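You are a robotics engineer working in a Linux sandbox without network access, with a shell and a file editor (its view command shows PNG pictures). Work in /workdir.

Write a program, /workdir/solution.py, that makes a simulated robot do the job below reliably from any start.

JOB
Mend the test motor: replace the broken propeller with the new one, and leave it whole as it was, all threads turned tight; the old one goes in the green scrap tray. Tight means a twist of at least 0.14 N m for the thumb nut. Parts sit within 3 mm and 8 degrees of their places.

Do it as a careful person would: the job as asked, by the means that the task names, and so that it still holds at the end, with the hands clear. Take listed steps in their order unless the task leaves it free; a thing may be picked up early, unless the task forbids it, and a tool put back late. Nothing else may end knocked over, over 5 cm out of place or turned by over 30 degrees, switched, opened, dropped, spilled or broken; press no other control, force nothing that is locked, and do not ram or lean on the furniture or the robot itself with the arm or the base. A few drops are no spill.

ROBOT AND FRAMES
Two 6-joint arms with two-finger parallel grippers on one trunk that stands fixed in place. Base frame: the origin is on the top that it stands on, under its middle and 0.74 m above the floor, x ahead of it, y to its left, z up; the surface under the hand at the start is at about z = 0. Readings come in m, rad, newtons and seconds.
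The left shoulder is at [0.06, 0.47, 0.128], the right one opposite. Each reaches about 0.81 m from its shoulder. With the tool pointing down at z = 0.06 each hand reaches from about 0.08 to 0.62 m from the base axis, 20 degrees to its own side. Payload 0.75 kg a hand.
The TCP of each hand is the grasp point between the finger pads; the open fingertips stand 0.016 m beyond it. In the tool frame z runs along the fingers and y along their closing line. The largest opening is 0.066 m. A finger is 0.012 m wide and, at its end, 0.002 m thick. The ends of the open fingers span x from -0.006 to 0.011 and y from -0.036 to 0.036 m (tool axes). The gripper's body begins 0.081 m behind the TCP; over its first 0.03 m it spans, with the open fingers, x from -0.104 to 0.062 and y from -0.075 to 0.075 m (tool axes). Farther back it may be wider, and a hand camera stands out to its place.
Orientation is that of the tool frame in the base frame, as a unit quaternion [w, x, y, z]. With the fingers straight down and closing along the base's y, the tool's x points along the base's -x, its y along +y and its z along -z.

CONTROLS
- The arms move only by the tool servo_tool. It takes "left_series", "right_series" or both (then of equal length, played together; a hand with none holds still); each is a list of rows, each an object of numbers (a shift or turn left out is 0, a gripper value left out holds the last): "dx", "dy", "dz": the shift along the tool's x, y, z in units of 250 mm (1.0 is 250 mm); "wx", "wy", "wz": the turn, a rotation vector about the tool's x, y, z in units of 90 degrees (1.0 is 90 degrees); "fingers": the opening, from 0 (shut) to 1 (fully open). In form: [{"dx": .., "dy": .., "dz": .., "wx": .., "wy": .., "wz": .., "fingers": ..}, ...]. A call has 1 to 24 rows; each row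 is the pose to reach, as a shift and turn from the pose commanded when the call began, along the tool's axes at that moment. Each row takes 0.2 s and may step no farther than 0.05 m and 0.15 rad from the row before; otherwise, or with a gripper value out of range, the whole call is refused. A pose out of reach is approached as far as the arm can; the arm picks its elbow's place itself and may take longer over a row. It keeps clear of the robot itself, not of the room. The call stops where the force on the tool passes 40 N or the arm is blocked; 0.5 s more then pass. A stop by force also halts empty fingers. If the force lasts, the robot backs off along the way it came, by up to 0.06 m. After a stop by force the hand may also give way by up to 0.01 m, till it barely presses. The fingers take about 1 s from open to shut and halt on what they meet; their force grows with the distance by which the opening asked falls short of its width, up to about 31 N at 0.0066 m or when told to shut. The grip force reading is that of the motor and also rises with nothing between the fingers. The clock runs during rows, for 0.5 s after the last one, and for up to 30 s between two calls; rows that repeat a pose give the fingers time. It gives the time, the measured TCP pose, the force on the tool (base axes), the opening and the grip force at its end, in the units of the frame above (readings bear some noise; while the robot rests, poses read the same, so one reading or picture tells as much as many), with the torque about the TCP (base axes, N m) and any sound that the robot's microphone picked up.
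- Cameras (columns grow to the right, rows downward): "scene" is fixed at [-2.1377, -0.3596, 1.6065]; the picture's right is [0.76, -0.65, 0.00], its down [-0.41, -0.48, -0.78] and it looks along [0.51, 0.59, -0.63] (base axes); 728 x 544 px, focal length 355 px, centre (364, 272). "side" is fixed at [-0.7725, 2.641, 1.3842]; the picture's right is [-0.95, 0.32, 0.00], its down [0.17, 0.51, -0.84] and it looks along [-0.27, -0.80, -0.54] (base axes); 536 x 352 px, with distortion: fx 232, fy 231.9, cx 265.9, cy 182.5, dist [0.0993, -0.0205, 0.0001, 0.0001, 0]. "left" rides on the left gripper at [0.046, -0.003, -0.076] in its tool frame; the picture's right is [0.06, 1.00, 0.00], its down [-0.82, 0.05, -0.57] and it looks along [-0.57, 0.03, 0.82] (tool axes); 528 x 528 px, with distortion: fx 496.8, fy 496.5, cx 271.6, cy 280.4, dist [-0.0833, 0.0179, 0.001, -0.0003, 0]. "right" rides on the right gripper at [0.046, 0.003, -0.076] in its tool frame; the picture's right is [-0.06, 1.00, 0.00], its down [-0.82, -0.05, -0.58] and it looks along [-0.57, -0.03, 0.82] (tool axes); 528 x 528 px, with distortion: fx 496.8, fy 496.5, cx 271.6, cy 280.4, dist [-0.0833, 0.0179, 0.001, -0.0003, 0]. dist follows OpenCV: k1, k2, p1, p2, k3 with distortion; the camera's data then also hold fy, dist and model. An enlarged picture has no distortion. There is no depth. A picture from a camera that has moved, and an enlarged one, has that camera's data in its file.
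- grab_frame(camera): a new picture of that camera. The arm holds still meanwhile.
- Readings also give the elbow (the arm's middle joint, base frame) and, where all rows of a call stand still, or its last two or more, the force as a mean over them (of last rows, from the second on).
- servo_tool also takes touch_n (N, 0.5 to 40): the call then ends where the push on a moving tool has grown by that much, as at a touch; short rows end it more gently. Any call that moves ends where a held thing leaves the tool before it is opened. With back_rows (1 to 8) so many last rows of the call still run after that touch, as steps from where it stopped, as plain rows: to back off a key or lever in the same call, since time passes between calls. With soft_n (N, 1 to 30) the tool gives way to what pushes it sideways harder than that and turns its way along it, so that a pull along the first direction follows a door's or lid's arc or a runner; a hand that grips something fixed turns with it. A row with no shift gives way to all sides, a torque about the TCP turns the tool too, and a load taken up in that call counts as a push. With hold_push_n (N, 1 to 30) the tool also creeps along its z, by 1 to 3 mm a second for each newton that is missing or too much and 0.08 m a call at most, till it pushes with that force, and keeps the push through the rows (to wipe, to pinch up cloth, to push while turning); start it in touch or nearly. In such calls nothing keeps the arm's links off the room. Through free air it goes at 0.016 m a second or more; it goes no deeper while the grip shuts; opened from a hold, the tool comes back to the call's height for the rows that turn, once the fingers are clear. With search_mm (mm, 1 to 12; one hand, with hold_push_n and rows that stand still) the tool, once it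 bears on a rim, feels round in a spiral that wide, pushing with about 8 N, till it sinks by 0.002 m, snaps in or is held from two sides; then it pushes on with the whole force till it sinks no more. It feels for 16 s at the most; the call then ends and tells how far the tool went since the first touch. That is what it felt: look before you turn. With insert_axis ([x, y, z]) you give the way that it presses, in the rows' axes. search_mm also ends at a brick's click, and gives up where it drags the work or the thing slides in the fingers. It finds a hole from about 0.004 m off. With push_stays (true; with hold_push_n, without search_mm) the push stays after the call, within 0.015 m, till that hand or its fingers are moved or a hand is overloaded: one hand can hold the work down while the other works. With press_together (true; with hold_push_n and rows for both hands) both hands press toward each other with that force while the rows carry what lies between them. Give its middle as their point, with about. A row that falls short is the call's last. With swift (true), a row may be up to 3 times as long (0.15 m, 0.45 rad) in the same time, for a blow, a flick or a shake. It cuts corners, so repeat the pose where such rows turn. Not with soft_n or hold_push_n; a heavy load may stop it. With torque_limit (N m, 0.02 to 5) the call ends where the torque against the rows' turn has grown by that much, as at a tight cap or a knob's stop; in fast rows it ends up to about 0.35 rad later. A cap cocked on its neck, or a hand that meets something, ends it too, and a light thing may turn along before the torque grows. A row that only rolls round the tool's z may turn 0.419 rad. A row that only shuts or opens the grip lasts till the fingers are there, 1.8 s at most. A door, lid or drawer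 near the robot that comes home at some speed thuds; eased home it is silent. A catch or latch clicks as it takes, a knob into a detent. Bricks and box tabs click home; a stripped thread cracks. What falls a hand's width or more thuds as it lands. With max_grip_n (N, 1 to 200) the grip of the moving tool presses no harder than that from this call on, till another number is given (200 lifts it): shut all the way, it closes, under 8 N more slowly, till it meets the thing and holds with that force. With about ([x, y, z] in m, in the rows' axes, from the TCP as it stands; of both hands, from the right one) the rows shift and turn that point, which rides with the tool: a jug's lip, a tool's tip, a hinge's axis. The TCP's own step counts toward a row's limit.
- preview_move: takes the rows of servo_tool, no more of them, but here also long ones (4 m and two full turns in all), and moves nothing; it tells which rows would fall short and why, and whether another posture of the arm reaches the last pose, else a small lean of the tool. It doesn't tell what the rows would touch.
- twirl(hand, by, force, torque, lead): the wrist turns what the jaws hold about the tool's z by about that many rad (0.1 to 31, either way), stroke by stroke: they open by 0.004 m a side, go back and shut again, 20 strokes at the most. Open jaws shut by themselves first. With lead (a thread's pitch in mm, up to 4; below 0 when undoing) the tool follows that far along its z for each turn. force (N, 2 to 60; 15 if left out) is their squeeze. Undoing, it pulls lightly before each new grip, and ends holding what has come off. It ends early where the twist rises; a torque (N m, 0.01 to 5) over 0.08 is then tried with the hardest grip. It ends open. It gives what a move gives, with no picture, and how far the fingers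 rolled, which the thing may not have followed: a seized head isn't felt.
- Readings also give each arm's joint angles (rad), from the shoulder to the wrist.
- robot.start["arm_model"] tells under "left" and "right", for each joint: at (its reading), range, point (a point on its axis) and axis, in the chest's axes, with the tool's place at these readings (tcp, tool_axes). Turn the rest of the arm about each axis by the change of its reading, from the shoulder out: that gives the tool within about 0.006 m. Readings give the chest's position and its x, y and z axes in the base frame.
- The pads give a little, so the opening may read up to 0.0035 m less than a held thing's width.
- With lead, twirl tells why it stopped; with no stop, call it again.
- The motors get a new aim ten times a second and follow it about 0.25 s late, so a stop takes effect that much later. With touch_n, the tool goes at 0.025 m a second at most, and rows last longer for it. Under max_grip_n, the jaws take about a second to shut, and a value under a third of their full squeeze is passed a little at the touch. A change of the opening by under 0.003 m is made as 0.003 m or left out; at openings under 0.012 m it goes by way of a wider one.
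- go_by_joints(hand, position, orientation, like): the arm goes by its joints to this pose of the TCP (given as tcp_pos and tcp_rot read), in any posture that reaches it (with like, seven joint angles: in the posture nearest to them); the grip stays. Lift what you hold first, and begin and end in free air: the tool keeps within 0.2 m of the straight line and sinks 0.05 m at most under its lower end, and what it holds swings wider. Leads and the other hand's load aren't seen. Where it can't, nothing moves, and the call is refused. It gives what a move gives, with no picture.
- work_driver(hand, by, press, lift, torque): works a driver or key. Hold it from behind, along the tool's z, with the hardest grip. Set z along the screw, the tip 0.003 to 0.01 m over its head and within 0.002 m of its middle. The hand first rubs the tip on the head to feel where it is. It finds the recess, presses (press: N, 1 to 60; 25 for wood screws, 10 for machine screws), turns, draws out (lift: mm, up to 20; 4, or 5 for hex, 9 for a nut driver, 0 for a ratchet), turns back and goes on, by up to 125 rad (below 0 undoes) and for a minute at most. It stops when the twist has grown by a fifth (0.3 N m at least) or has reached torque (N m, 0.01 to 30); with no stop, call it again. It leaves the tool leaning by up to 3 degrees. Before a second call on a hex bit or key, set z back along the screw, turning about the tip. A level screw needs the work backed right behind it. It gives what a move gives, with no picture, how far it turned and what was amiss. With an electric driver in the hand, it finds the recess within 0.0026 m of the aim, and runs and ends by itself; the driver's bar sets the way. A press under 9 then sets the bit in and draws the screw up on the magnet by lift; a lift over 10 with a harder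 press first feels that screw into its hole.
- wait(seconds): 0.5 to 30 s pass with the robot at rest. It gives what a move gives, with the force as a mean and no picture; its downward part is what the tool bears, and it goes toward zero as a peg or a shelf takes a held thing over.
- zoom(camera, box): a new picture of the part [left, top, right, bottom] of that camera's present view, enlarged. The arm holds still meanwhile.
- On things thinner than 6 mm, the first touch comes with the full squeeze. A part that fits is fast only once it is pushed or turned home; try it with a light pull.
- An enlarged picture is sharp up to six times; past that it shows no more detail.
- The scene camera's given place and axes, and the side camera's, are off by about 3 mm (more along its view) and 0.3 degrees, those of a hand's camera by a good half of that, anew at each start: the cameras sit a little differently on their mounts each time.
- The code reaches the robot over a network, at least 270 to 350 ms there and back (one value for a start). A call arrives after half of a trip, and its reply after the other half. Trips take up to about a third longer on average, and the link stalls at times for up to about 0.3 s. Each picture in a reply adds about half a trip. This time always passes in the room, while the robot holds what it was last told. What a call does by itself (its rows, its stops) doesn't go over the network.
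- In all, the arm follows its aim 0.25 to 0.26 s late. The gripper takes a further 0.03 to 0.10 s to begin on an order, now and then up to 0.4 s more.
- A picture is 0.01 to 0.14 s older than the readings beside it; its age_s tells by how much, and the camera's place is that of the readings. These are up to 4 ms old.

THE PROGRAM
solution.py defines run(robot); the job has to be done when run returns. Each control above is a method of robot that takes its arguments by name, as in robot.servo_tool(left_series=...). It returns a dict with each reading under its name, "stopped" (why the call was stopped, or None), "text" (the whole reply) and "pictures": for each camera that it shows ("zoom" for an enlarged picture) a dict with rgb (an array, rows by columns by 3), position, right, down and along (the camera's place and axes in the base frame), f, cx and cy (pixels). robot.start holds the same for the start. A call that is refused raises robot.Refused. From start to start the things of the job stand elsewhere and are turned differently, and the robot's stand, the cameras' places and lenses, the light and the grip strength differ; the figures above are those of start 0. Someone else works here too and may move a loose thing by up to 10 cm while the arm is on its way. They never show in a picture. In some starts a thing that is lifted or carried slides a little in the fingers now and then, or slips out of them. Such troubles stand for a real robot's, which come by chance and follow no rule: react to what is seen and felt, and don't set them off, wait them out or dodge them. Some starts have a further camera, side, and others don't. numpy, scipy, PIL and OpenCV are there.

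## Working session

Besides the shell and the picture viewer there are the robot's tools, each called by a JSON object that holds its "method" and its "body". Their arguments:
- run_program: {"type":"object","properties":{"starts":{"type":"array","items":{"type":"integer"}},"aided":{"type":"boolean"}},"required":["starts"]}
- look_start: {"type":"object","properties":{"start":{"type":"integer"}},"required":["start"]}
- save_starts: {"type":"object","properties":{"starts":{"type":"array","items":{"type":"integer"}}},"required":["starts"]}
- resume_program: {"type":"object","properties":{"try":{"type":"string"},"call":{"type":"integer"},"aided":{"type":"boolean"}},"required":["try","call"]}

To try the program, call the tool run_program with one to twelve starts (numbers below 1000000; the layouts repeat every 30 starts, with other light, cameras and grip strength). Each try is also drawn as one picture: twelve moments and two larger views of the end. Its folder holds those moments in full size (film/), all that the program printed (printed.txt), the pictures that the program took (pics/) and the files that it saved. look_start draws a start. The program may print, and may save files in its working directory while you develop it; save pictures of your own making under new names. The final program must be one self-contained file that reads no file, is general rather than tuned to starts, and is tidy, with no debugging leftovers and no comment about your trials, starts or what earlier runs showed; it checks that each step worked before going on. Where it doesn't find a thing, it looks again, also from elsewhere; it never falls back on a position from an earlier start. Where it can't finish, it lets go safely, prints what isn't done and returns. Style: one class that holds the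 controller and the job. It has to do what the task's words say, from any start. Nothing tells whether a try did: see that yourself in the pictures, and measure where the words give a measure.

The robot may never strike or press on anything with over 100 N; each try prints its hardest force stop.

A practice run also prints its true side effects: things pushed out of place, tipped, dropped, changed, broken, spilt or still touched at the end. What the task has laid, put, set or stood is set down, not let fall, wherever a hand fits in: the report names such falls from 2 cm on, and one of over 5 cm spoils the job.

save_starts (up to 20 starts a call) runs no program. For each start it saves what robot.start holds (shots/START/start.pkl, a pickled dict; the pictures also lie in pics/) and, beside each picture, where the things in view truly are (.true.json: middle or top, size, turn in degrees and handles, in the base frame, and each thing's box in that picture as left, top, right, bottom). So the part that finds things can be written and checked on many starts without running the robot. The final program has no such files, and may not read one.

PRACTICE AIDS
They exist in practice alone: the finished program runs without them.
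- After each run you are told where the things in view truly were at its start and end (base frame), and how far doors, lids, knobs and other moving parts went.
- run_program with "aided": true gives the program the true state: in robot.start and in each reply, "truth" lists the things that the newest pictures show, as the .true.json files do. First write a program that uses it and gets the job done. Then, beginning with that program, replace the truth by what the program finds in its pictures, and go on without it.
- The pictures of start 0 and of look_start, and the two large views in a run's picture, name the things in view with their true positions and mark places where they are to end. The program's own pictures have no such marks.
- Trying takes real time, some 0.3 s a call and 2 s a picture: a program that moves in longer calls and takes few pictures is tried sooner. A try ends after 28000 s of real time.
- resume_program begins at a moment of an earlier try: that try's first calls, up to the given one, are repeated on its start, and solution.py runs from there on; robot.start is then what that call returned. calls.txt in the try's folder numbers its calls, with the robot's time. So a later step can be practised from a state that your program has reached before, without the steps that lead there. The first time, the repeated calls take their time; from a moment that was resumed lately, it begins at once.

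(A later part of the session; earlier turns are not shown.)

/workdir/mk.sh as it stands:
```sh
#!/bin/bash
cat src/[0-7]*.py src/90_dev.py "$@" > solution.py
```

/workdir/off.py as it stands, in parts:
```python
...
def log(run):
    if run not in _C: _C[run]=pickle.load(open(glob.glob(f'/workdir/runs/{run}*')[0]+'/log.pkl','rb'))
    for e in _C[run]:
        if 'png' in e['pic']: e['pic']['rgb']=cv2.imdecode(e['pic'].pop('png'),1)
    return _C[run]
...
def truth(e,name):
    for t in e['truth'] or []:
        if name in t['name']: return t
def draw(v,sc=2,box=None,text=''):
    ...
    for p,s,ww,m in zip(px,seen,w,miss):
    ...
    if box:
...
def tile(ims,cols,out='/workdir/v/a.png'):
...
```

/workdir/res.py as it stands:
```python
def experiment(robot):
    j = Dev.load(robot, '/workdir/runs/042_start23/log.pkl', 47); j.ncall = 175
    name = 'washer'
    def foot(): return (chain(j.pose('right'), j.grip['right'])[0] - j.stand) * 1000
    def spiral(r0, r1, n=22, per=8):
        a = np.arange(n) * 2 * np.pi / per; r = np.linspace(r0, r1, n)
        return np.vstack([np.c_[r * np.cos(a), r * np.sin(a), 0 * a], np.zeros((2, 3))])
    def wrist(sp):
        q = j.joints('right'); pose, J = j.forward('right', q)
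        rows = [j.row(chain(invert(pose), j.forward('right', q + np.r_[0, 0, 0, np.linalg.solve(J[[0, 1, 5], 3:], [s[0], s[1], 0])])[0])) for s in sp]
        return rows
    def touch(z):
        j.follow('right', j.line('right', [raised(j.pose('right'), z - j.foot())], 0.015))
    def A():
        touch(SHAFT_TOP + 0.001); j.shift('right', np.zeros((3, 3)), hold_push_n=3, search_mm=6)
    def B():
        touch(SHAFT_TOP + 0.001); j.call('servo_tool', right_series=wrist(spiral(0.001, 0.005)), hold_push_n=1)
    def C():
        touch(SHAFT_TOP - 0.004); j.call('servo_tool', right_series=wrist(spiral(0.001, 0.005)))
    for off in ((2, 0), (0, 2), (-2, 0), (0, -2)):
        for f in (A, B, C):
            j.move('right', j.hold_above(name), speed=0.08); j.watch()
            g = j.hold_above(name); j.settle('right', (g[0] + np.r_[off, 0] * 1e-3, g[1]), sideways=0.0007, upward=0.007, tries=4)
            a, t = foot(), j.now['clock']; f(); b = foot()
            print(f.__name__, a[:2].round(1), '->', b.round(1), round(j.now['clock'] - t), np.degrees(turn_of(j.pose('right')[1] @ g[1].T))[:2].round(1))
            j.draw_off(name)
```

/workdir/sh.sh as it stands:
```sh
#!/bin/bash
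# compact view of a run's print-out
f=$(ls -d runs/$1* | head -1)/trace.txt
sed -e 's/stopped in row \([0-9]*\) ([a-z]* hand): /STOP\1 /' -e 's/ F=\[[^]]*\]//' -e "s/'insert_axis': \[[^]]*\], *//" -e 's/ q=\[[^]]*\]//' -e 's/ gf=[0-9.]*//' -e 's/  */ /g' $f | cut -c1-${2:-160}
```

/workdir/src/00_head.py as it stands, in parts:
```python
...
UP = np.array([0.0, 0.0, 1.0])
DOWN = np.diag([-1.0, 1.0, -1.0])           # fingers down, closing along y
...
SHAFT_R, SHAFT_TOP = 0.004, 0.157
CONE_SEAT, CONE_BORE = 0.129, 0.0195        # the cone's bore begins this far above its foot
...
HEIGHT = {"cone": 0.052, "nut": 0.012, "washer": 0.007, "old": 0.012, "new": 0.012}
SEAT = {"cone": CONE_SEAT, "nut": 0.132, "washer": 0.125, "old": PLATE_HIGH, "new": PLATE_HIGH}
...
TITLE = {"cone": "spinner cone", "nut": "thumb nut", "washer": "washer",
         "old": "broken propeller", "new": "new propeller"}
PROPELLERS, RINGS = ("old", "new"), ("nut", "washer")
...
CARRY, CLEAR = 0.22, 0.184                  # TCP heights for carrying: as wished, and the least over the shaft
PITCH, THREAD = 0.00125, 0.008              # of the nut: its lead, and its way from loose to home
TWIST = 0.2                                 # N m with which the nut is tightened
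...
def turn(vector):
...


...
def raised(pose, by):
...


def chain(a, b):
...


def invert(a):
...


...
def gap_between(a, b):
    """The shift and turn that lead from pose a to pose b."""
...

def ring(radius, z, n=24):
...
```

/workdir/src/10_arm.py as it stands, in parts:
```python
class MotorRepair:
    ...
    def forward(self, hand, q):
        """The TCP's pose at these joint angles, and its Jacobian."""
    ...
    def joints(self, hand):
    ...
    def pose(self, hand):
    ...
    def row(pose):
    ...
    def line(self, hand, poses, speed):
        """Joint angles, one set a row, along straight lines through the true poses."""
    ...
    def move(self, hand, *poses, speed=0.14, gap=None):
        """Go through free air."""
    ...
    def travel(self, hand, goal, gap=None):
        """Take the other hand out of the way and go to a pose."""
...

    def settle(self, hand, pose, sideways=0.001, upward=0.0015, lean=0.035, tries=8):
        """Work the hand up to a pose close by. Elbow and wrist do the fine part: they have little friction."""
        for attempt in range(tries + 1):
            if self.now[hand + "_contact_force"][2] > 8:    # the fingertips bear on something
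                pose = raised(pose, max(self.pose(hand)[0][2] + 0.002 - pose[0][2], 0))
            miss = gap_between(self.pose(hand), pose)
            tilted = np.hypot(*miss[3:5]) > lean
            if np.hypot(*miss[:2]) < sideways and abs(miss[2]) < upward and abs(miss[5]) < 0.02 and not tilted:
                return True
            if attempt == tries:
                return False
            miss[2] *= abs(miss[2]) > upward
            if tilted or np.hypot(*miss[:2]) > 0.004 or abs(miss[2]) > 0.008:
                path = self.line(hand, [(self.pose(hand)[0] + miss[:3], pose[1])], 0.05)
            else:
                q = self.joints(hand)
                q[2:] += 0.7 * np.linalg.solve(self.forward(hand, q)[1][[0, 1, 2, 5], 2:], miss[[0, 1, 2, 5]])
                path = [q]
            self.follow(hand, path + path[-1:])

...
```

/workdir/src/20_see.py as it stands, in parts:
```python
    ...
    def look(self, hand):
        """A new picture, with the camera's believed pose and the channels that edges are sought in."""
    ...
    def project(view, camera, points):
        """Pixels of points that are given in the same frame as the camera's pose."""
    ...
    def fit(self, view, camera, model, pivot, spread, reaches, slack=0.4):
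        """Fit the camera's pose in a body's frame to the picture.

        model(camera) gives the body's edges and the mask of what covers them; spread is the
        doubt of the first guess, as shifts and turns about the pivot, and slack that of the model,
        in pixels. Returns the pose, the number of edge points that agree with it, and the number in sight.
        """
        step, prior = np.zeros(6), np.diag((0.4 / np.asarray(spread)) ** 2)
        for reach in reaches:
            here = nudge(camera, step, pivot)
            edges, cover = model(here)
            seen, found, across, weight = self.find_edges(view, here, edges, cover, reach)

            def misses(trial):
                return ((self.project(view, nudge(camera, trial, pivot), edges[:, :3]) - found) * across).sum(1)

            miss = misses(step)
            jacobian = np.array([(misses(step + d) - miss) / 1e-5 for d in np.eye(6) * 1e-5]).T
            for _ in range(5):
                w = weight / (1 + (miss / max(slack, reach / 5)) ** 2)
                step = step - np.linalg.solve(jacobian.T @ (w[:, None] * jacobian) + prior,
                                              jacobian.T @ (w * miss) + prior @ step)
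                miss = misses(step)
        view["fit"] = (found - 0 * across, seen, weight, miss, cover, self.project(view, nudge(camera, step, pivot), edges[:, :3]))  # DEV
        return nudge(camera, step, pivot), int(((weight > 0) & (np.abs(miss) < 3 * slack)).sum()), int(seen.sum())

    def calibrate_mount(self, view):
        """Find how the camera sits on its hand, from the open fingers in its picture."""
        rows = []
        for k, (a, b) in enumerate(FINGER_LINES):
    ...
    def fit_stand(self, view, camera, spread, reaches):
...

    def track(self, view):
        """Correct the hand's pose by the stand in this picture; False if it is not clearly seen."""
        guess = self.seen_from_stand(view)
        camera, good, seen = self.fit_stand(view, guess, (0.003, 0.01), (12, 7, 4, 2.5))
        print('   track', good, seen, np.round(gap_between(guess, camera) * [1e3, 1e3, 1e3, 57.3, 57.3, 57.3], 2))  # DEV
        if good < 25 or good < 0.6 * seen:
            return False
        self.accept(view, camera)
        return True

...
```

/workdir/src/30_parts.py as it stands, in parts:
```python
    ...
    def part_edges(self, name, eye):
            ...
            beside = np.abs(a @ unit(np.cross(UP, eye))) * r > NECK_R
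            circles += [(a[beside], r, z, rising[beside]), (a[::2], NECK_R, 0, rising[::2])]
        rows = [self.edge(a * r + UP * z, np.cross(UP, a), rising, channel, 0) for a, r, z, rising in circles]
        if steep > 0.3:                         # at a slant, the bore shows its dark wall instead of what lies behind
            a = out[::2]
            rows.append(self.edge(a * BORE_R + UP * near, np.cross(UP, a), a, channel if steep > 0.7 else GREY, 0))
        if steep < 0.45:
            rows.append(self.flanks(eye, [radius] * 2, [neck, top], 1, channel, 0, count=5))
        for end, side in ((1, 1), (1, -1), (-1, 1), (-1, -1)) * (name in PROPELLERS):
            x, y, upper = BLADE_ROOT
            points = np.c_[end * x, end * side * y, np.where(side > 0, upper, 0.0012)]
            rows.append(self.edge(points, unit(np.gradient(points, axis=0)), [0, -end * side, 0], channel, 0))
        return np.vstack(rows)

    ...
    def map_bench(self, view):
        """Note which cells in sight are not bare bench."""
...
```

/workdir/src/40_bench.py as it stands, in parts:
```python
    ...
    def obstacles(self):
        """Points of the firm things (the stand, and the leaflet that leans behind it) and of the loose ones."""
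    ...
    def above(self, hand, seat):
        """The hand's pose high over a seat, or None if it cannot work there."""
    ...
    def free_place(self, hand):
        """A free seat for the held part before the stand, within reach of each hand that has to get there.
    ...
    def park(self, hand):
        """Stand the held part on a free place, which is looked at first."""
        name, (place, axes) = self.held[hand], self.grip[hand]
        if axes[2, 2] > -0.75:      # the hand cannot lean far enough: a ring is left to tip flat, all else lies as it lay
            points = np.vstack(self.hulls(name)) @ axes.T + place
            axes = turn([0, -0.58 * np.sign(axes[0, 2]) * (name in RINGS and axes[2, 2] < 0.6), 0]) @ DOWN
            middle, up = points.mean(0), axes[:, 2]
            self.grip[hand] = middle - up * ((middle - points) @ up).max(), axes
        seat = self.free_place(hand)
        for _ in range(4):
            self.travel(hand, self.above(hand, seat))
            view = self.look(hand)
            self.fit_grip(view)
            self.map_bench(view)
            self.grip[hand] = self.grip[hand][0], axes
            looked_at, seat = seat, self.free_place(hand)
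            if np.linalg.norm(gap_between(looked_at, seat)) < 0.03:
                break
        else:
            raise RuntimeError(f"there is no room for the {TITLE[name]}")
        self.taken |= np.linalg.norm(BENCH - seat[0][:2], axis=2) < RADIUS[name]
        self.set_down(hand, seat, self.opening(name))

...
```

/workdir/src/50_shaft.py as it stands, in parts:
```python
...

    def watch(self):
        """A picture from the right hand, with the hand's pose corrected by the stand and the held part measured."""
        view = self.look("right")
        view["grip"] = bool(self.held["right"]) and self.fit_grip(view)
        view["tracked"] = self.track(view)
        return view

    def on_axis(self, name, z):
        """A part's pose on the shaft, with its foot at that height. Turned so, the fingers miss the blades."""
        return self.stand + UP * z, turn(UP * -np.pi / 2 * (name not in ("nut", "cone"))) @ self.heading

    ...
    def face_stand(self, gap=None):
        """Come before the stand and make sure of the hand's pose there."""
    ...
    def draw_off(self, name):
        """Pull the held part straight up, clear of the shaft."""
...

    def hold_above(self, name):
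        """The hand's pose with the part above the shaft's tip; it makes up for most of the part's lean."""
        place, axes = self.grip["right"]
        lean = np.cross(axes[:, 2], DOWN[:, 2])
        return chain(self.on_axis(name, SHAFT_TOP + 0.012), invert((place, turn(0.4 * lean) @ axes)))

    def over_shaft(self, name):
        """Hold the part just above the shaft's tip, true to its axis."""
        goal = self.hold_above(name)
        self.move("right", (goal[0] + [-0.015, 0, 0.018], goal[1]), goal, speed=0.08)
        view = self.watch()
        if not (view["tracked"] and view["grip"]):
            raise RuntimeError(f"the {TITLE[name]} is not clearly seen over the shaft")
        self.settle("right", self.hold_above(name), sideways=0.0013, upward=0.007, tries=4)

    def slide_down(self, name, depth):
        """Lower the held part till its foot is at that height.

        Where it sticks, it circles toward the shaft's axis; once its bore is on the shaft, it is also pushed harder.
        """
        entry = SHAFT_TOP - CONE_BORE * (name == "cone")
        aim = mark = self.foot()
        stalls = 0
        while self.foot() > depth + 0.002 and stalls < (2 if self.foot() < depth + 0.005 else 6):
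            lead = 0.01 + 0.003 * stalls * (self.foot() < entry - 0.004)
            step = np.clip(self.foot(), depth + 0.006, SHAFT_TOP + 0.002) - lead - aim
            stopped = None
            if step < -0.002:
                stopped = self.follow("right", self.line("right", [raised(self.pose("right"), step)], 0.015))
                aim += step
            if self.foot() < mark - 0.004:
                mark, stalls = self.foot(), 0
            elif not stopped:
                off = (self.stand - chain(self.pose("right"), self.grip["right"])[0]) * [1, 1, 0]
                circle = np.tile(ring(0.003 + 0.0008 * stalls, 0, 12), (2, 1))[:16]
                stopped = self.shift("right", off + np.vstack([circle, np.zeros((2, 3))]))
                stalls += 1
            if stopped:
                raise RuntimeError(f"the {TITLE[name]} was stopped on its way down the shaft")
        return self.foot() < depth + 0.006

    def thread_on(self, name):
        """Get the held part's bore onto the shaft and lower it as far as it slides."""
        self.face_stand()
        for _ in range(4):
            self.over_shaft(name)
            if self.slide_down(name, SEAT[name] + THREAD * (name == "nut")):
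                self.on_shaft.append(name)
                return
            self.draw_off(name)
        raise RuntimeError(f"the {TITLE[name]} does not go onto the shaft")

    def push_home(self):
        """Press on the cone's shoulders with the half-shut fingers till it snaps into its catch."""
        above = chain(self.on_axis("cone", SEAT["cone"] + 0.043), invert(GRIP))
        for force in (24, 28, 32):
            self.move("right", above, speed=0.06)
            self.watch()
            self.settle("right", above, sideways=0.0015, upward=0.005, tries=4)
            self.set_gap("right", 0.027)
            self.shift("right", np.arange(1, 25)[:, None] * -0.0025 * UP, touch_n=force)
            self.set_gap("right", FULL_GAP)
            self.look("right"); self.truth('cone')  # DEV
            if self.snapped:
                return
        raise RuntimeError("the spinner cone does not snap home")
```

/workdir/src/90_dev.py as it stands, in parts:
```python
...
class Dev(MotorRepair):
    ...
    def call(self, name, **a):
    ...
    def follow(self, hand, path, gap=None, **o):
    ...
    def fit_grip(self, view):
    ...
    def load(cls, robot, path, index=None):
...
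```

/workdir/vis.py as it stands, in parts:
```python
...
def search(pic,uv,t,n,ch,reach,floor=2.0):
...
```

```bash
cd /workdir && cp -r src src_bak5 && cat > /tmp/ed.py <<'EOF'
import sys,re; sys.path.insert(0,'/workdir'); from sub import sub
s=open('/workdir/src/50_shaft.py').read()
a=s.index('    def over_shaft'); b=s.index('    def thread_on')
s=s[:a]+'''    def over_shaft(self, name):
        """Hold the part just above the shaft's tip, true to its axis. The first look is past the part, from aside."""
        for aside, spread in (([-0.022, 0, 0.008], (0.003, 0.01)), ([0, 0, 0], (0.001, 0.004))):
            goal = self.hold_above(name)
            self.move("right", (goal[0] + aside, goal[1]), speed=0.08)
            view = self.watch(spread)
            if not (view["tracked"] and view["grip"]):
                raise RuntimeError(f"the {TITLE[name]} is not clearly seen over the shaft")
        self.settle("right", self.hold_above(name), sideways=0.0007, upward=0.007, tries=6)

    def wiggle(self, centre, radius, push, count):
        """Push down lightly while the wrist, which has little friction, leads the held part round in a spiral."""
        q = self.joints("right")
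        here, jacobian = self.forward("right", q)
        angles, rows = np.arange(count) * np.pi / 4, []
        spiral = np.c_[np.cos(angles), np.sin(angles)] * np.linspace(0.001, radius, count)[:, None]
        for step in centre[:2] + np.vstack([spiral, np.zeros((2, 2))]):
            bend = np.r_[0, 0, 0, np.linalg.solve(jacobian[[0, 1, 5], 3:], np.r_[step, 0])]
            rows.append(self.row(chain(invert(here), self.forward("right", q + bend)[0])))
        return self.call("servo_tool", right_series=rows, hold_push_n=push, insert_axis=(-here[1][2]).tolist())["stopped"]

    def slide_down(self, name, depth):
        """Get the held part onto the shaft's tip and down till its foot is at that height."""
        entry, stalls = SHAFT_TOP - CONE_BORE * (name == "cone"), 0
        stopped = self.follow("right", self.line("right", [raised(self.pose("right"), entry - 0.002 - self.foot())], 0.015))
        while not stopped and self.foot() > depth + 0.002 and stalls < (1 if self.foot() < depth + 0.005 else 4):
            before = self.foot()
            if before > entry - 0.002:
                off = self.stand - chain(self.pose("right"), self.grip["right"])[0]
                stopped = self.wiggle(off, 0.004 + 0.001 * stalls, 1, 22)
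            else:
                stopped = self.wiggle(np.zeros(2), 0.002 + 0.001 * stalls, 2 + 2 * stalls, 14)
            stalls = 0 if self.foot() < before - 0.003 else stalls + 1
        if stopped:
            raise RuntimeError(f"the {TITLE[name]} was stopped on its way down the shaft")
        return self.foot() < depth + 0.006

'''+s[b:]
open('/workdir/src/50_shaft.py','w').write(s)
sub('50_shaft.py','def watch(self):','def watch(self, spread=(0.003, 0.01)):')
sub('50_shaft.py','self.track(view)','self.track(view, spread)')
sub('20_see.py','def track(self, view):','def track(self, view, spread):')
sub('20_see.py','self.fit_stand(view, guess, (0.003, 0.01), (12','self.fit_stand(view, guess, spread, (12')
sub('50_shaft.py','''(name not in ("nut", "cone"))''','''(name in PROPELLERS)''')
sub('40_bench.py','''        for _ in range(4):
            self.travel(hand, self.above(hand, seat))
            view = self.look(hand)
            self.fit_grip(view)
            self.map_bench(view)
            self.grip[hand] = self.grip[hand][0], axes
            looked_at, seat = seat, self.free_place(hand)
            if np.linalg.norm(gap_between(looked_at, seat)) < 0.03:
                break
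''','''        for _ in range(5):
            cramp = self.cramp(hand, seat, *self.obstacles())
            self.travel(hand, self.above(hand, seat))
            view = self.look(hand)
            self.fit_grip(view)
            self.map_bench(view)
            self.grip[hand] = self.grip[hand][0], axes
            if self.cramp(hand, seat, *self.obstacles()) < cramp + 0.004:
                break
            seat = self.free_place(hand)
''')
EOF
python3 /tmp/ed.py
cat > thr.py <<'EOF'
def experiment(robot):
    j = Dev.load(robot, '/workdir/runs/' + RUN + '/log.pkl', LOOK); j.ncall = 0
    name = j.held['right']
    def foot(): return (chain(j.pose('right'), j.grip['right'])[0] - j.stand) * 1000
    for off in OFFS:
        j.face_stand(); j.over_shaft(name)
        if any(off):
            g = j.hold_above(name); j.settle('right', (g[0] + np.r_[off, 0] * 1e-3, g[1]), sideways=0.0007, upward=0.007, tries=4)
        a, t, n = foot(), j.now['clock'], len(j.rec)
        ok = j.slide_down(name, SEAT[name] + THREAD * (name == 'nut'))
        zs = [int(round(chain(r['pose'], j.grip['right'])[0][2] * 1000)) for r in j.rec[n:]]
        print(int(ok), a[:2].round(1), foot()[:2].round(1), *zs)
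        j.draw_off(name)
EOF
(echo "RUN, LOOK, OFFS = '042_start23', 46, [(0,0),(0,0),(1.5,0),(0,1.5),(-1.5,0),(0,-1.5),(2,-2),(-2,2)]"; cat thr.py) > res.py; ./mk.sh res.py; grep -n "look 39\|look 40" runs/038_start15/trace.txt; grep -n "look 49\|look 50" runs/038_start6/trace.txt
```

```text
219:#155 look 39
225:#157 look 40
272:#178 look 49
278:#180 look 50
```

{"method": "resume_program", "body": {"try": "042_start23", "call": 173, "aided": true}}

```text
start 23: the program ran to its end; ended at 592 s after 120 calls; force stops 0; side effects: ms washer is still touched; ms washer does not stay where it was left; picture: runs/044_start23/film.png
truly, at the start (base frame, m): drive plate middle [0.39, -0.04, 0.111], turned -90.0 degrees; new propeller middle [0.25, -0.231, 0.03], turned 5.0 degrees; spinner cone middle [0.39, -0.04, 0.154], turned -90.0 degrees; broken propeller middle [0.39, -0.033, 0.119], turned -90.0 degrees; scrap top [0.35, 0.19, 0.004], turned -90.0 degrees; peg block middle [0.25, -0.231, 0.016], turned 5.0 degrees; motor test stand middle [0.39, -0.04, 0.079], turned -90.0 degrees; green scrap tray middle [0.35, 0.19, 0.018], turned -90.0 degrees; leaflet middle [0.616, -0.099, 0.133], turned -89.0 degrees; receiver pack middle [0.32, 0.36, 0.015], turned -86.0 degrees; radio receiver middle [0.44, 0.36, 0.01], turned -93.0 degrees
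truly, at the end (base frame, m): drive plate middle [0.391, -0.04, 0.111], turned -90.0 degrees; new propeller middle [0.39, -0.04, 0.119], turned -91.0 degrees; prop washer middle [0.39, -0.04, 0.166], turned -35.0 degrees; spinner cone middle [0.234, -0.062, 0.026], turned -90.0 degrees; broken propeller middle [0.345, 0.191, 0.01], turned 0.0 degrees; scrap top [0.35, 0.19, 0.004], turned -90.0 degrees; motor test stand middle [0.391, -0.041, 0.079], turned -91.0 degrees; leaflet middle [0.616, -0.099, 0.133], turned -89.0 degrees; receiver pack middle [0.32, 0.36, 0.015], turned -86.0 degrees; green scrap tray middle [0.35, 0.19, 0.018], turned -90.0 degrees; peg block middle [0.25, -0.232, 0.016], turned 5.0 degrees; clamp bar middle [0.26, 0.49, 0.022], turned -90.0 degrees; radio receiver middle [0.44, 0.36, 0.01], turned -93.0 degrees; small parts board middle [0.26, 0.573, 0.012], turned -90.0 degrees; radio bay middle [0.42, 0.57, 0.041], turned -90.0 degrees
1 [0.4 0.2] [-1.   0.4] 158 158 157 139 127
1 [-0.4 -0.2] [-0.8  0. ] 155 127
1 [ 1.5 -0.9] [-1.8 -0.1] 158 142 127
1 [-1.   0.3] [-1.2  0.7] 155 127
1 [-1.5  0.6] [-1.4 -0.4] 149 129 126
1 [ 0.5 -1.6] [-1.1 -0.5] 158 143 128 127
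0 [ 3.1 -2.5] [0.8 1.2] 158 158 158 158 158
1 [-0.6  2.5] [-0.8 -0.2] 158 138 126
```

```bash
cd /workdir && cat > x30.py <<'EOF'
# believed place of the bore while it is on the shaft
import re,glob,sys,numpy as np
from scipy.spatial.transform import Rotation as R
np.set_printoptions(precision=1,suppress=True)
al={}
for r in sorted(glob.glob('runs/03[78]*')+glob.glob('runs/04[2-9]*')+glob.glob('runs/05*')):
    if len(sys.argv)>1 and not any(a in r for a in sys.argv[1:]): continue
    L=open(r+'/trace.txt').read().split('\n'); out=[]
    for i,l in enumerate(L):
        m=re.match(r'\s+grip True (\w+) \[(.*?)\]',l)
        if not m: continue
        g=np.array(m[2].split(),float); seq=[]
        for k in L[i+1:]:
            if 'look' in k or 'Trouble' in k: break
            x=re.search(r'servo r(\d+) .*p=\[(.*?)\] r=\[(.*?)\].*gap=(\S+)',k)
            if x: seq.append(np.array(x[2].split(),float)+R.from_rotvec(np.radians(np.array(x[3].split(),float))).as_matrix()@np.diag([-1,1,-1.])@g)
        if not seq or np.hypot(*seq[0][:2])>10: continue
        top=157-19.5*(m[1]=='cone'); seq=np.array(seq); seq=seq[:seq[:,2].argmin()+1]
        ins=[s for s in seq if s[2]<top-2]
        if ins: out.append(f'{m[1]}:{ins[0][:2]}@{ins[0][2]:.0f}'); al.setdefault(m[1],[]).append(ins[0][:2])
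    if out: print(r[5:],' '.join(out))
for k,v in al.items(): print(k,np.mean(v,0),np.std(v,0))
EOF
python3 x30.py 037 038 042
```

```text
037_start1 new:[-0.5  0.5]@149 washer:[0.6 0.8]@151 nut:[-0.8 -0.3]@148 cone:[-0.4  0.9]@131
038_start12 new:[-0.1  0.1]@146 washer:[-0.3  0.6]@144 nut:[-0.4  0.1]@148 cone:[-0.3  0. ]@131
038_start14 new:[-1.8 -0.4]@144 washer:[-0.4 -0.2]@149 nut:[-0.7 -0.7]@148 cone:[-0.3  0.4]@131
038_start15 new:[-1.1  2.1]@146 new:[-1.2  1.6]@150 new:[-0.9  0.8]@154 washer:[-0.3  1.2]@145 nut:[ 0.2 -0.7]@145 cone:[ 0.  -0.2]@132
038_start4 new:[-0.3  0.3]@145 washer:[-1.   1.5]@146 nut:[-0.1 -0.3]@144 cone:[0.3 0.7]@131
038_start5 new:[0.1 1.4]@147 washer:[-0.1  0.4]@147 nut:[-1.2 -0.1]@154 cone:[-0.5 -0.5]@131
038_start6 new:[-0.1 -0.1]@145 new:[0.2 0.1]@149 washer:[0.3 0.5]@146 nut:[1.2 0.9]@147 cone:[ 1.8 -0.2]@130
038_start7 new:[0.4 2.1]@151 washer:[-1.1 -0.8]@148 nut:[0.1 0.6]@145 cone:[1.  1.4]@132
042_start23 new:[-0.6  0.1]@145 washer:[-1.9  0.3]@143 washer:[-1.7  0.7]@145
new [-0.5  0.7] [0.6 0.8]
washer [-0.6  0.5] [0.8 0.6]
nut [-0.2 -0. ] [0.7 0.5]
cone [0.2 0.3] [0.7 0.6]
```

```bash
cd /workdir && (echo "RUN, LOOK, OFFS = '038_start15', 39, [(0,0),(0,0),(0,0),(1.5,0),(0,1.5),(-1.5,0),(0,-1.5),(1.5,-1.5)]"; cat thr.py) > res.py; ./mk.sh res.py
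```

```text
(no output)
```

{"method": "resume_program", "body": {"try": "038_start15", "call": 155, "aided": true}}

```text
start 15: the program ran to its end; ended at 658 s after 133 calls; force stops 0; side effects: ms prop is still touched; picture: runs/045_start15/film.png
truly, at the start (base frame, m): drive plate middle [0.39, -0.04, 0.111], turned -90.0 degrees; new propeller middle [0.321, -0.23, 0.03], turned 38.0 degrees; spinner cone middle [0.39, -0.04, 0.154], turned -90.0 degrees; broken propeller middle [0.39, -0.033, 0.119], turned -90.0 degrees; scrap top [0.35, 0.19, 0.004], turned -90.0 degrees; green scrap tray middle [0.35, 0.19, 0.018], turned -90.0 degrees; motor test stand middle [0.39, -0.04, 0.079], turned -90.0 degrees; peg block middle [0.321, -0.23, 0.016], turned 38.0 degrees; receiver pack middle [0.32, 0.36, 0.015], turned -86.0 degrees; leaflet middle [0.631, 0.068, 0.133], turned -86.0 degrees; radio receiver middle [0.44, 0.36, 0.01], turned -93.0 degrees
truly, at the end (base frame, m): drive plate middle [0.39, -0.04, 0.111], turned -90.0 degrees; new propeller middle [0.388, -0.043, 0.169], turned -89.0 degrees; prop washer middle [0.236, -0.148, 0.004], turned 0.0 degrees; spinner cone middle [0.242, -0.059, 0.026], turned -90.0 degrees; broken propeller middle [0.344, 0.192, 0.01], turned 0.0 degrees; scrap top [0.35, 0.19, 0.004], turned -90.0 degrees; motor test stand middle [0.39, -0.04, 0.079], turned -90.0 degrees; peg block middle [0.321, -0.231, 0.016], turned 38.0 degrees; receiver pack middle [0.32, 0.36, 0.015], turned -86.0 degrees; leaflet middle [0.631, 0.068, 0.133], turned -86.0 degrees; green scrap tray middle [0.35, 0.19, 0.018], turned -90.0 degrees; clamp bar middle [0.26, 0.49, 0.022], turned -90.0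 degrees; radio receiver middle [0.44, 0.36, 0.01], turned -93.0 degrees; small parts board middle [0.26, 0.573, 0.012], turned -90.0 degrees; radio bay middle [0.42, 0.57, 0.041], turned -90.0 degrees
1 [-0.4 -0.9] [-0.1  0.9] 158 142 115
1 [-0.7 -1.4] [0.2 1.5] 158 159 158 139 116 114
1 [ 0.2 -0.5] [-0.6  3.5] 158 158 154 127 114
0 [1.4 0.3] [-0.3 -0. ] 158 158 158 158 158
1 [-0.5  1.4] [-0.2  1.8] 158 159 139 114
1 [-1.9  0.1] [-0.7  2.3] 158 159 157 132 114
1 [-0.5 -1.9] [-0.7  3.2] 158 158 158 158 145 117 114
1 [ 1.4 -1.2] [-1.3  1.6] 158 155 129 124 114
```

```bash
cd /workdir && ./sh.sh 045_start15 130 | grep -v "fit_part" | head -48; cat > x28.py <<'EOF'
import io,contextlib,sys
from off import *
ims=[]
for a in sys.argv[1:]:
    run,i=a.split(':')
    j,v,e=load(run,int(i)); name=j.held['right']
    with contextlib.redirect_stdout(io.StringIO()) as f: g=j.fit_grip(v); k=j.track(v,(0.003,0.01))
    im=draw(v,sc=1,text=a)
    for z in (SHAFT_TOP,0.14):
        for p in j.project(v,v['pose'],ring(SHAFT_R,z,12)+j.stand): cv2.circle(im,tuple(np.round(p).astype(int)),1,(0,255,255),-1)
    ims.append(im)
tile(ims,3)
EOF
python3 x28.py 045:0 045:1 045:2
```

```text
#1 [322] servo r4 p=[-48.4 1.5 195.6] r=[-0.5 0.3 -0. ] Tz=-0.06 gap=22.0 j7=0.96 
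#2 look 0
 grip True new [ 1.69 -0.34 17.96] lean [-0.09 -0.81] yaw -0.0
 TRUTH new propeller [0.339, -0.039, 0.182] yaw 0.0 tilt 1 [0.176, 0.189]
 track 38 38 [-2.39 -0.1 0.33 -0.59 -0.18 -0. ]
#3 [327] servo r14 p=[-23.7 -2.3 195.5] r=[ 0.2 0.7 -89.4] Tz=0.05 gap=22.0 j7=2.47 
#4 look 1
 grip True new [ 1.75 -0.42 17.96] lean [-0.53 -0.02] yaw -0.1
 TRUTH new propeller [0.368, -0.041, 0.183] yaw -90.0 tilt 1 [0.174, 0.191]
 track 31 33 [ 2.48 -1.08 0.04 1.06 0.29 0.14]
#5 [329] servo r2 p=[ 2.7 -2.1 187.6] r=[ -0.6 -0.5 -90.3] Tz=-0.01 gap=22.0 j7=2.454 
#6 look 2
 grip True new [ 1.84 -0.4 17.81] lean [-0.55 -0.13] yaw -0.1
 TRUTH new propeller [0.393, -0.041, 0.175] yaw -91.0 tilt 1 [0.167, 0.183]
 track 36 36 [-0.83 0.29 0.89 -0.13 -0.16 -0.17]
#7 [331] servo r2 p=[ 2.7 -0.4 178.8] r=[ -1. -0.7 -90.2] Tz=-0.06 gap=22.0 j7=2.45 
#8 [332] servo r2 p=[ -1.7 -3.1 191.3] r=[ -0.5 0. -89.7] Tz=-0.05 gap=22.0 j7=2.443 
#9 [333] servo r2 p=[ -0.5 -1.6 191.2] r=[ 0.2 0.1 -89.7] Tz=0.03 gap=22.0 j7=2.443 
#10 [335] servo r2 p=[ 0.4 -2.6 191.4] r=[ 0.3 -0.3 -90.4] Tz=0.04 gap=22.0 j7=2.454 
#11 [336] servo r2 p=[ -0. -2.7 191.9] r=[ 0.3 -0.2 -90. ] Tz=-0.07 gap=22.0 j7=2.447 
#12 [337] servo r2 p=[ -0.1 -2.7 192.4] r=[ 0.4 -0.2 -90. ] Tz=-0.05 gap=22.0 j7=2.447 
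#13 [340] servo r7 p=[ 0.5 -1. 175.6] r=[ 1. 0. -89.8] Tz=-0.03 gap=22.0 j7=2.445 
#14 [345] servo r24 {'hold_push_n': 1, 'insert_axis': [-0.03543615429025997, -0.02763872396201691, 0.9989896795797581]} p=[ -0.3 -
#15 [349] servo r16 {'hold_push_n': 2, 'insert_axis': [-0.03260889472379712, -0.0217258864157938, 0.9992320280316979]} p=[ 0.2 -1.
1 [-0.4 -0.9] [-0.1 0.9] 158 142 115
#16 [352] servo r10 p=[ 0.5 -1.6 188.3] r=[ 1. 0. -89.3] Tz=-0.05 gap=21.9 j7=2.436 
#17 [356] servo r16 p=[-51.7 1.5 197.8] r=[-0.4 0.1 -0.2] Tz=-0.04 gap=22.0 j7=0.967 
#18 look 3
 grip True new [ 1.85 -0.3 17.74] lean [-0.21 -0.97] yaw -0.0
 TRUTH new propeller [0.337, -0.039, 0.184] yaw 0.0 tilt 1 [0.177, 0.191]
 track 39 39 [-1.58 0.92 -0.32 -1.01 -0.12 0.07]
#19 [361] servo r14 p=[-21.2 -1.8 197.8] r=[ -0.1 0.5 -89.7] Tz=0.07 gap=21.9 j7=2.471 
#20 look 4
 grip True new [ 1.8 -0.39 17.83] lean [-0.48 -0.23] yaw -0.1
 TRUTH new propeller [0.37, -0.04, 0.185] yaw -90.0 tilt 1 [0.177, 0.192]
 track 27 32 [ 3.35 -0.26 0.43 0.68 0.46 -0.01]
#21 [363] servo r2 p=[ 2.4 -3.7 185.7] r=[ -0.3 0.1 -89.8] Tz=-0.04 gap=21.9 j7=2.443 
#22 look 5
 grip True new [ 1.79 -0.39 17.9 ] lean [-0.67 -0.24] yaw -0.1
 TRUTH new propeller [0.391, -0.043, 0.173] yaw -90.0 tilt 0 [0.166, 0.179]
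 track 34 34 [-1.44 0.02 -0.09 -0.01 -0.32 -0.01]
#23 [365] servo r2 p=[ 2.2 -1.5 187.4] r=[ 0.2 0.2 -90.5] Tz=0.02 gap=21.9 j7=2.456 
#24 [366] servo r2 p=[ 1.4 -1. 186.2] r=[ -0.1 0.4 -89.7] Tz=-0.05 gap=21.9 j7=2.442 
#25 [368] servo r2 p=[ -0.4 -1.8 185.9] r=[ -0.6 0.5 -90. ] Tz=0.05 gap=21.9 j7=2.447 
#26 [369] servo r2 p=[ -0.1 -2.6 186.3] r=[ -0.6 0.4 -90. ] Tz=-0.01 gap=21.9 j7=2.447 
#27 [370] servo r2 p=[ 1.5 -0.3 182.2] r=[ -0.2 0.5 -90. ] Tz=-0.03 gap=21.9 j7=2.447 
#28 [371] servo r2 p=[ -0.1 -3.1 184.9] r=[ -0.9 0.3 -89.8] Tz=-0.03 gap=21.9 j7=2.443 
#29 [373] servo r4 p=[ -0.2 -3.2 176.1] r=[ -0.4 0.4 -89.8] Tz=-0.02 gap=21.9 j7=2.443 
```

View /workdir/v/a.png

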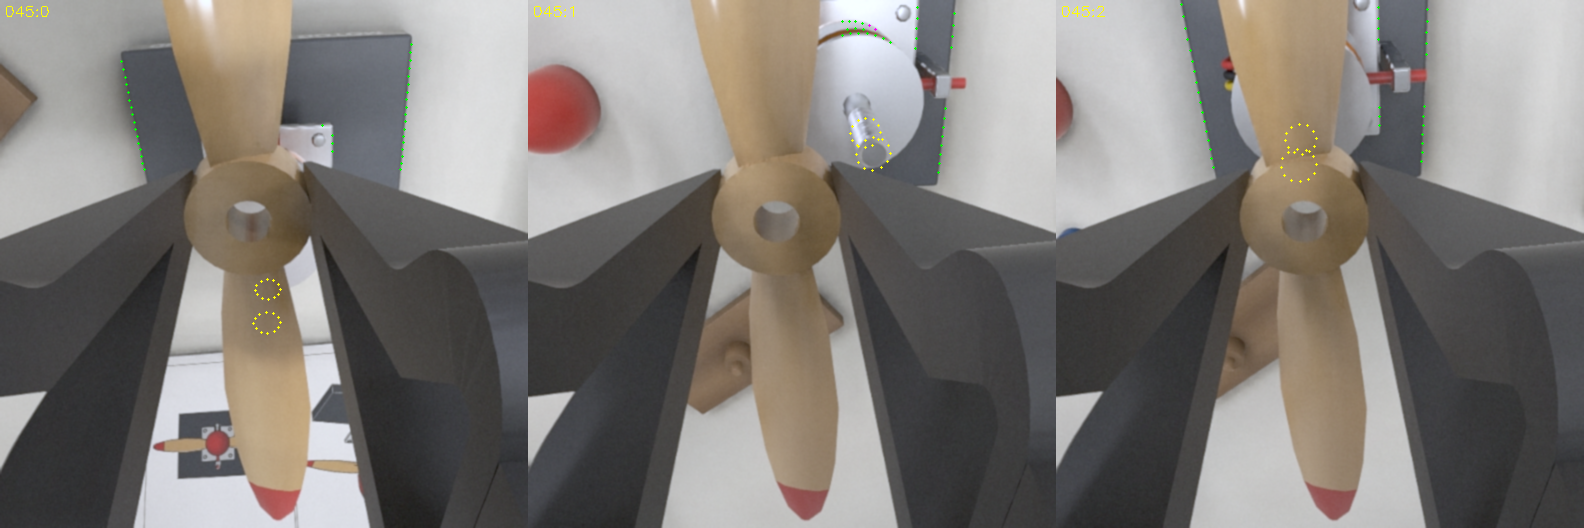

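```bash
cd /workdir && cat > x27.py <<'EOF'
import io,contextlib,sys,off
from off import *
def stats():
  rows={}
  for i,e in enumerate(log('900_over')):
    j,v,e=load('900_over',i); name=j.held['right']
    t=truth(e,TITLE[name]); s=truth(e,'test stand'); d=np.array(t['centre'])-np.array(s['centre'])*[1,1,0]
    with contextlib.redirect_stdout(io.StringIO()) as f: g=j.fit_grip(v); k=j.track(v,(0.003,0.01))
    tool=chain(v['pose'],invert(j.mount['right']))
    p=chain(tool,j.grip['right']); c=p[0]+p[1][:,2]*HEIGHT[name]/2-j.stand
    rows.setdefault((name,np.hypot(*d[:2])<0.012),[]).append(np.r_[(d-c)*1000,j.grip['right'][0][2]*1000])
  for k,v in rows.items(): print(k,len(v),np.median(v,0),np.std(v,0))
stats()
EOF
python3 x27.py
```

```text
('new', np.False_) 9 [ 0.11  0.45 -1.22 18.6 ] [0.79 0.31 0.25 0.96]
('new', np.True_) 12 [ 0.38 -0.62 -1.28 18.53] [0.33 0.86 0.45 0.98]
('washer', np.False_) 9 [ 0.96  0.27 -1.15 18.39] [0.45 0.41 0.46 0.75]
('washer', np.True_) 12 [ 0.37 -1.1  -1.02 18.12] [0.36 0.7  0.29 0.89]
('nut', np.False_) 8 [ 1.06  0.29 -1.66 17.62] [0.42 0.4  0.33 0.46]
('nut', np.True_) 8 [ 0.35 -0.32 -1.35 17.92] [0.7  0.18 0.3  0.46]
('cone', np.False_) 8 [ 0.5  -0.21 -1.25 17.49] [0.48 0.67 0.35 0.6 ]
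('cone', np.True_) 8 [ 0.48 -0.3  -1.27 17.4 ] [0.89 0.73 0.19 0.65]
```

```bash
cd /workdir && cat > /tmp/ed.py <<'EOF'
import sys,re; sys.path.insert(0,'/workdir'); from sub import sub
s=open('/workdir/src/50_shaft.py').read()
a=s.index('    def hold_above'); b=s.index('    def push_home')
s=s[:a]+'''    def hold_above(self, name, aim):
        """The hand's pose with the part above the shaft's tip; it makes up for most of the part's lean."""
        place, axes = self.grip["right"]
        lean = np.cross(axes[:, 2], DOWN[:, 2])
        return chain((aim + UP * 0.012, self.on_axis(name, 0)[1]), invert((place, turn(0.4 * lean) @ axes)))

    def over_shaft(self, name, aim):
        """Hold the part just above the shaft's tip. The first look is from aside, where it hides less of the motor."""
        for aside, spread in (([-0.022, 0, 0.012], (0.003, 0.01)), ([0, 0, 0], (0.001, 0.004))):
            place, axes = self.hold_above(name, self.stand + aim)
            self.move("right", (place + aside + UP * 0.008 * (not any(aside)), axes), (place + aside, axes), speed=0.08)
            view = self.watch(spread)
            if not (view["tracked"] and view["grip"]):
                raise RuntimeError(f"the {TITLE[name]} is not clearly seen over the shaft")
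        self.settle("right", self.hold_above(name, self.stand + aim), sideways=0.0006, upward=0.007, tries=5)

    def wiggle(self, centre, radius, push, count):
        """Push down lightly while the wrist leads the held part round in a spiral."""
        here, angles = self.forward("right", self.joints("right"))[0], np.arange(count) * np.pi / 4
        spiral = np.c_[np.cos(angles), np.sin(angles)] * np.linspace(0.001, radius, count)[:, None]
        poses = [self.forward("right", self.bend("right", np.r_[centre[:2] + step, 0]))[0]
                 for step in np.vstack([spiral, np.zeros((2, 2))])]
        return self.call("servo_tool", right_series=[self.row(chain(invert(here), pose)) for pose in poses],
                         hold_push_n=push, insert_axis=(-here[1][2]).tolist())["stopped"]

    def slide_down(self, name, aim, depth):
        """Get the held part over the shaft's tip and down till its foot is at that height."""
        entry, stalls = SHAFT_TOP - CONE_BORE * (name == "cone"), 0
        onto = raised(self.pose("right"), entry - 0.002 - self.foot())
        stopped = self.follow("right", self.line("right", [onto], 0.015))
        while not stopped and self.foot() > depth + 0.002 and stalls < (1 if self.foot() < depth + 0.005 else 3):
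            foot = chain(self.pose("right"), self.grip["right"])[0]
            if foot[2] > entry - 0.002:
                stopped = self.wiggle(self.stand + aim - foot, 0.004 + 0.001 * stalls, 1, 22)
            else:
                stopped = self.wiggle(np.zeros(2), 0.002 + 0.001 * stalls, 2 + 3 * stalls, 14)
            stalls = 0 if self.foot() < foot[2] - 0.001 else stalls + 1
        if stopped:
            raise RuntimeError(f"the {TITLE[name]} was stopped on its way down the shaft")
        return self.foot() < depth + 0.006

    def thread_on(self, name):
        """Get the held part onto the shaft and lower it as far as it slides; each try aims a little elsewhere."""
        self.face_stand()
        for x, y in AIMS:
            aim = self.on_axis(name, 0)[1] @ [x, y, SHAFT_TOP]
            self.over_shaft(name, aim)
            if self.slide_down(name, aim, SEAT[name] + THREAD * (name == "nut")):
                self.on_shaft.append(name)
                return
            self.draw_off(name)
        raise RuntimeError(f"the {TITLE[name]} does not go onto the shaft")

'''+s[b:]
open('/workdir/src/50_shaft.py','w').write(s)
sub('00_head.py','PITCH, THREAD =','''AIMS = np.array([[-0.6, 0], [-2.2, 0], [0.3, 1.5], [0.3, -1.5]]) * 1e-3     # where a bore is tried on the shaft's tip
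PITCH, THREAD =''')
sub('10_arm.py','''    def settle(''','''    def bend(self, hand, step):
        """The joint angles after a small step in x, y and yaw that the wrist makes alone: it has little friction."""
        q = self.joints(hand)
        return q + np.r_[0, 0, 0, np.linalg.solve(self.forward(hand, q)[1][[0, 1, 5], 3:], step)]

    def settle(''')
sub('10_arm.py','''            else:
                q = self.joints(hand)
                q[2:] +=''','''            elif not miss[2]:
                path = [self.bend(hand, 0.8 * miss[[0, 1, 5]])]
            else:
                q = self.joints(hand)
                q[2:] +=''')
sub('10_arm.py','''Elbow and wrist do the fine part: they have little friction.''','''The wrist does the fine part, with the elbow for the height.''')
EOF
python3 /tmp/ed.py
cat > thr.py <<'EOF'
def experiment(robot):
    j = Dev.load(robot, '/workdir/runs/' + RUN + '/log.pkl', LOOK); j.ncall = 0
    name = j.held['right']
    def foot(): return (chain(j.pose('right'), j.grip['right'])[0] - j.stand) * 1000
    for off in OFFS:
        aim = j.on_axis(name, 0)[1] @ np.r_[AIMS[0], SHAFT_TOP] + np.r_[off, 0] * 1e-3
        j.face_stand(); j.over_shaft(name, aim)
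        a, t, n = foot(), j.now['clock'], len(j.rec)
        ok = j.slide_down(name, aim, SEAT[name] + THREAD * (name == 'nut'))
        zs = [int(round(chain(r['pose'], j.grip['right'])[0][2] * 1000)) for r in j.rec[n:]]
        print(int(ok), a[:2].round(1), ((chain(j.rec[n]['pose'], j.grip['right'])[0] - j.stand) * 1000)[:2].round(1), foot()[:2].round(1), *zs)
        j.draw_off(name)
EOF
(echo "RUN, LOOK, OFFS = '038_start15', 39, [(0,0),(0,0),(0,0),(0,0),(1.5,0),(0,1.5),(-1.5,0),(0,-1.5)]"; cat thr.py) > res.py; ./mk.sh res.py
```

```text
(no output)
```

{"method": "resume_program", "body": {"try": "038_start15", "call": 155, "aided": true}}

```text
start 15: the program ran to its end; ended at 354 s after 15 calls; force stops 0; side effects: ms prop is still touched; picture: runs/046_start15/film.png
truly, at the start (base frame, m): drive plate middle [0.39, -0.04, 0.111], turned -90.0 degrees; new propeller middle [0.321, -0.23, 0.03], turned 38.0 degrees; spinner cone middle [0.39, -0.04, 0.154], turned -90.0 degrees; broken propeller middle [0.39, -0.033, 0.119], turned -90.0 degrees; scrap top [0.35, 0.19, 0.004], turned -90.0 degrees; green scrap tray middle [0.35, 0.19, 0.018], turned -90.0 degrees; motor test stand middle [0.39, -0.04, 0.079], turned -90.0 degrees; peg block middle [0.321, -0.23, 0.016], turned 38.0 degrees; receiver pack middle [0.32, 0.36, 0.015], turned -86.0 degrees; leaflet middle [0.631, 0.068, 0.133], turned -86.0 degrees; radio receiver middle [0.44, 0.36, 0.01], turned -93.0 degrees
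truly, at the end (base frame, m): drive plate middle [0.39, -0.04, 0.111], turned -90.0 degrees; new propeller middle [0.37, -0.04, 0.188], turned -90.0 degrees; spinner cone middle [0.242, -0.059, 0.026], turned -90.0 degrees; broken propeller middle [0.344, 0.192, 0.01], turned 0.0 degrees; scrap top [0.35, 0.19, 0.004], turned -90.0 degrees; motor test stand middle [0.39, -0.04, 0.079], turned -90.0 degrees; peg block middle [0.321, -0.231, 0.016], turned 38.0 degrees; receiver pack middle [0.32, 0.36, 0.015], turned -86.0 degrees; leaflet middle [0.631, 0.068, 0.133], turned -86.0 degrees; green scrap tray middle [0.35, 0.19, 0.018], turned -90.0 degrees; clamp bar middle [0.26, 0.49, 0.022], turned -90.0 degrees; radio receiver middle [0.44, 0.36, 0.01], turned -93.0 degrees; small parts board middle [0.26, 0.573, 0.012], turned -90.0 degrees; radio bay middle [0.42, 0.57, 0.041], turned -90.0 degrees
1 [0.3 0.5] [-0.   0.7] [-0.6  0.8] 147 125 114
!over_shaft:1472 RuntimeError: the new propeller is not clearly seen over the shaft
```

```bash
cd /workdir && ./sh.sh 046_start15 110 | tail -14; python3 x28.py 046:1 046:3 046:4
```

```text
#11 [345] servo r10 p=[ 0.5 -0.6 183.4] r=[ 0.1 -0.7 -89.6] Tz=-0.03 gap=22.0 j7=2.443 
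#12 [349] servo r17 p=[-50.8 0.6 197.8] r=[-0.6 0.1 0. ] Tz=-0.08 gap=22.0 j7=0.96 
#13 look 3
 fit_part new 58 69
 grip True new [ 1.53 -0.35 18.1 ] lean [ 0. -0.73] yaw -0.0
 TRUTH new propeller [0.338, -0.04, 0.183] yaw 0.0 tilt 1 [0.177, 0.19]
 track 39 39 [-1.39 0.49 -0.28 -0.81 -0.07 -0. ]
#14 [354] servo r15 p=[-21. -2.2 201.1] r=[ 0.3 0.6 -90.1] Tz=0.07 gap=21.9 j7=2.478 
#15 look 4
 fit_part new 59 69
 grip True new [ 1.73 -0.41 17.92] lean [-0.56 -0.03] yaw -0.1
 TRUTH new propeller [0.37, -0.04, 0.188] yaw -90.0 tilt 1 [0.18, 0.196]
 track 23 28 [ 3.35 1.75 -0.95 0.06 0.44 -0.12]
!over_shaft:1472 RuntimeError: the new propeller is not clearly seen over the shaft
```

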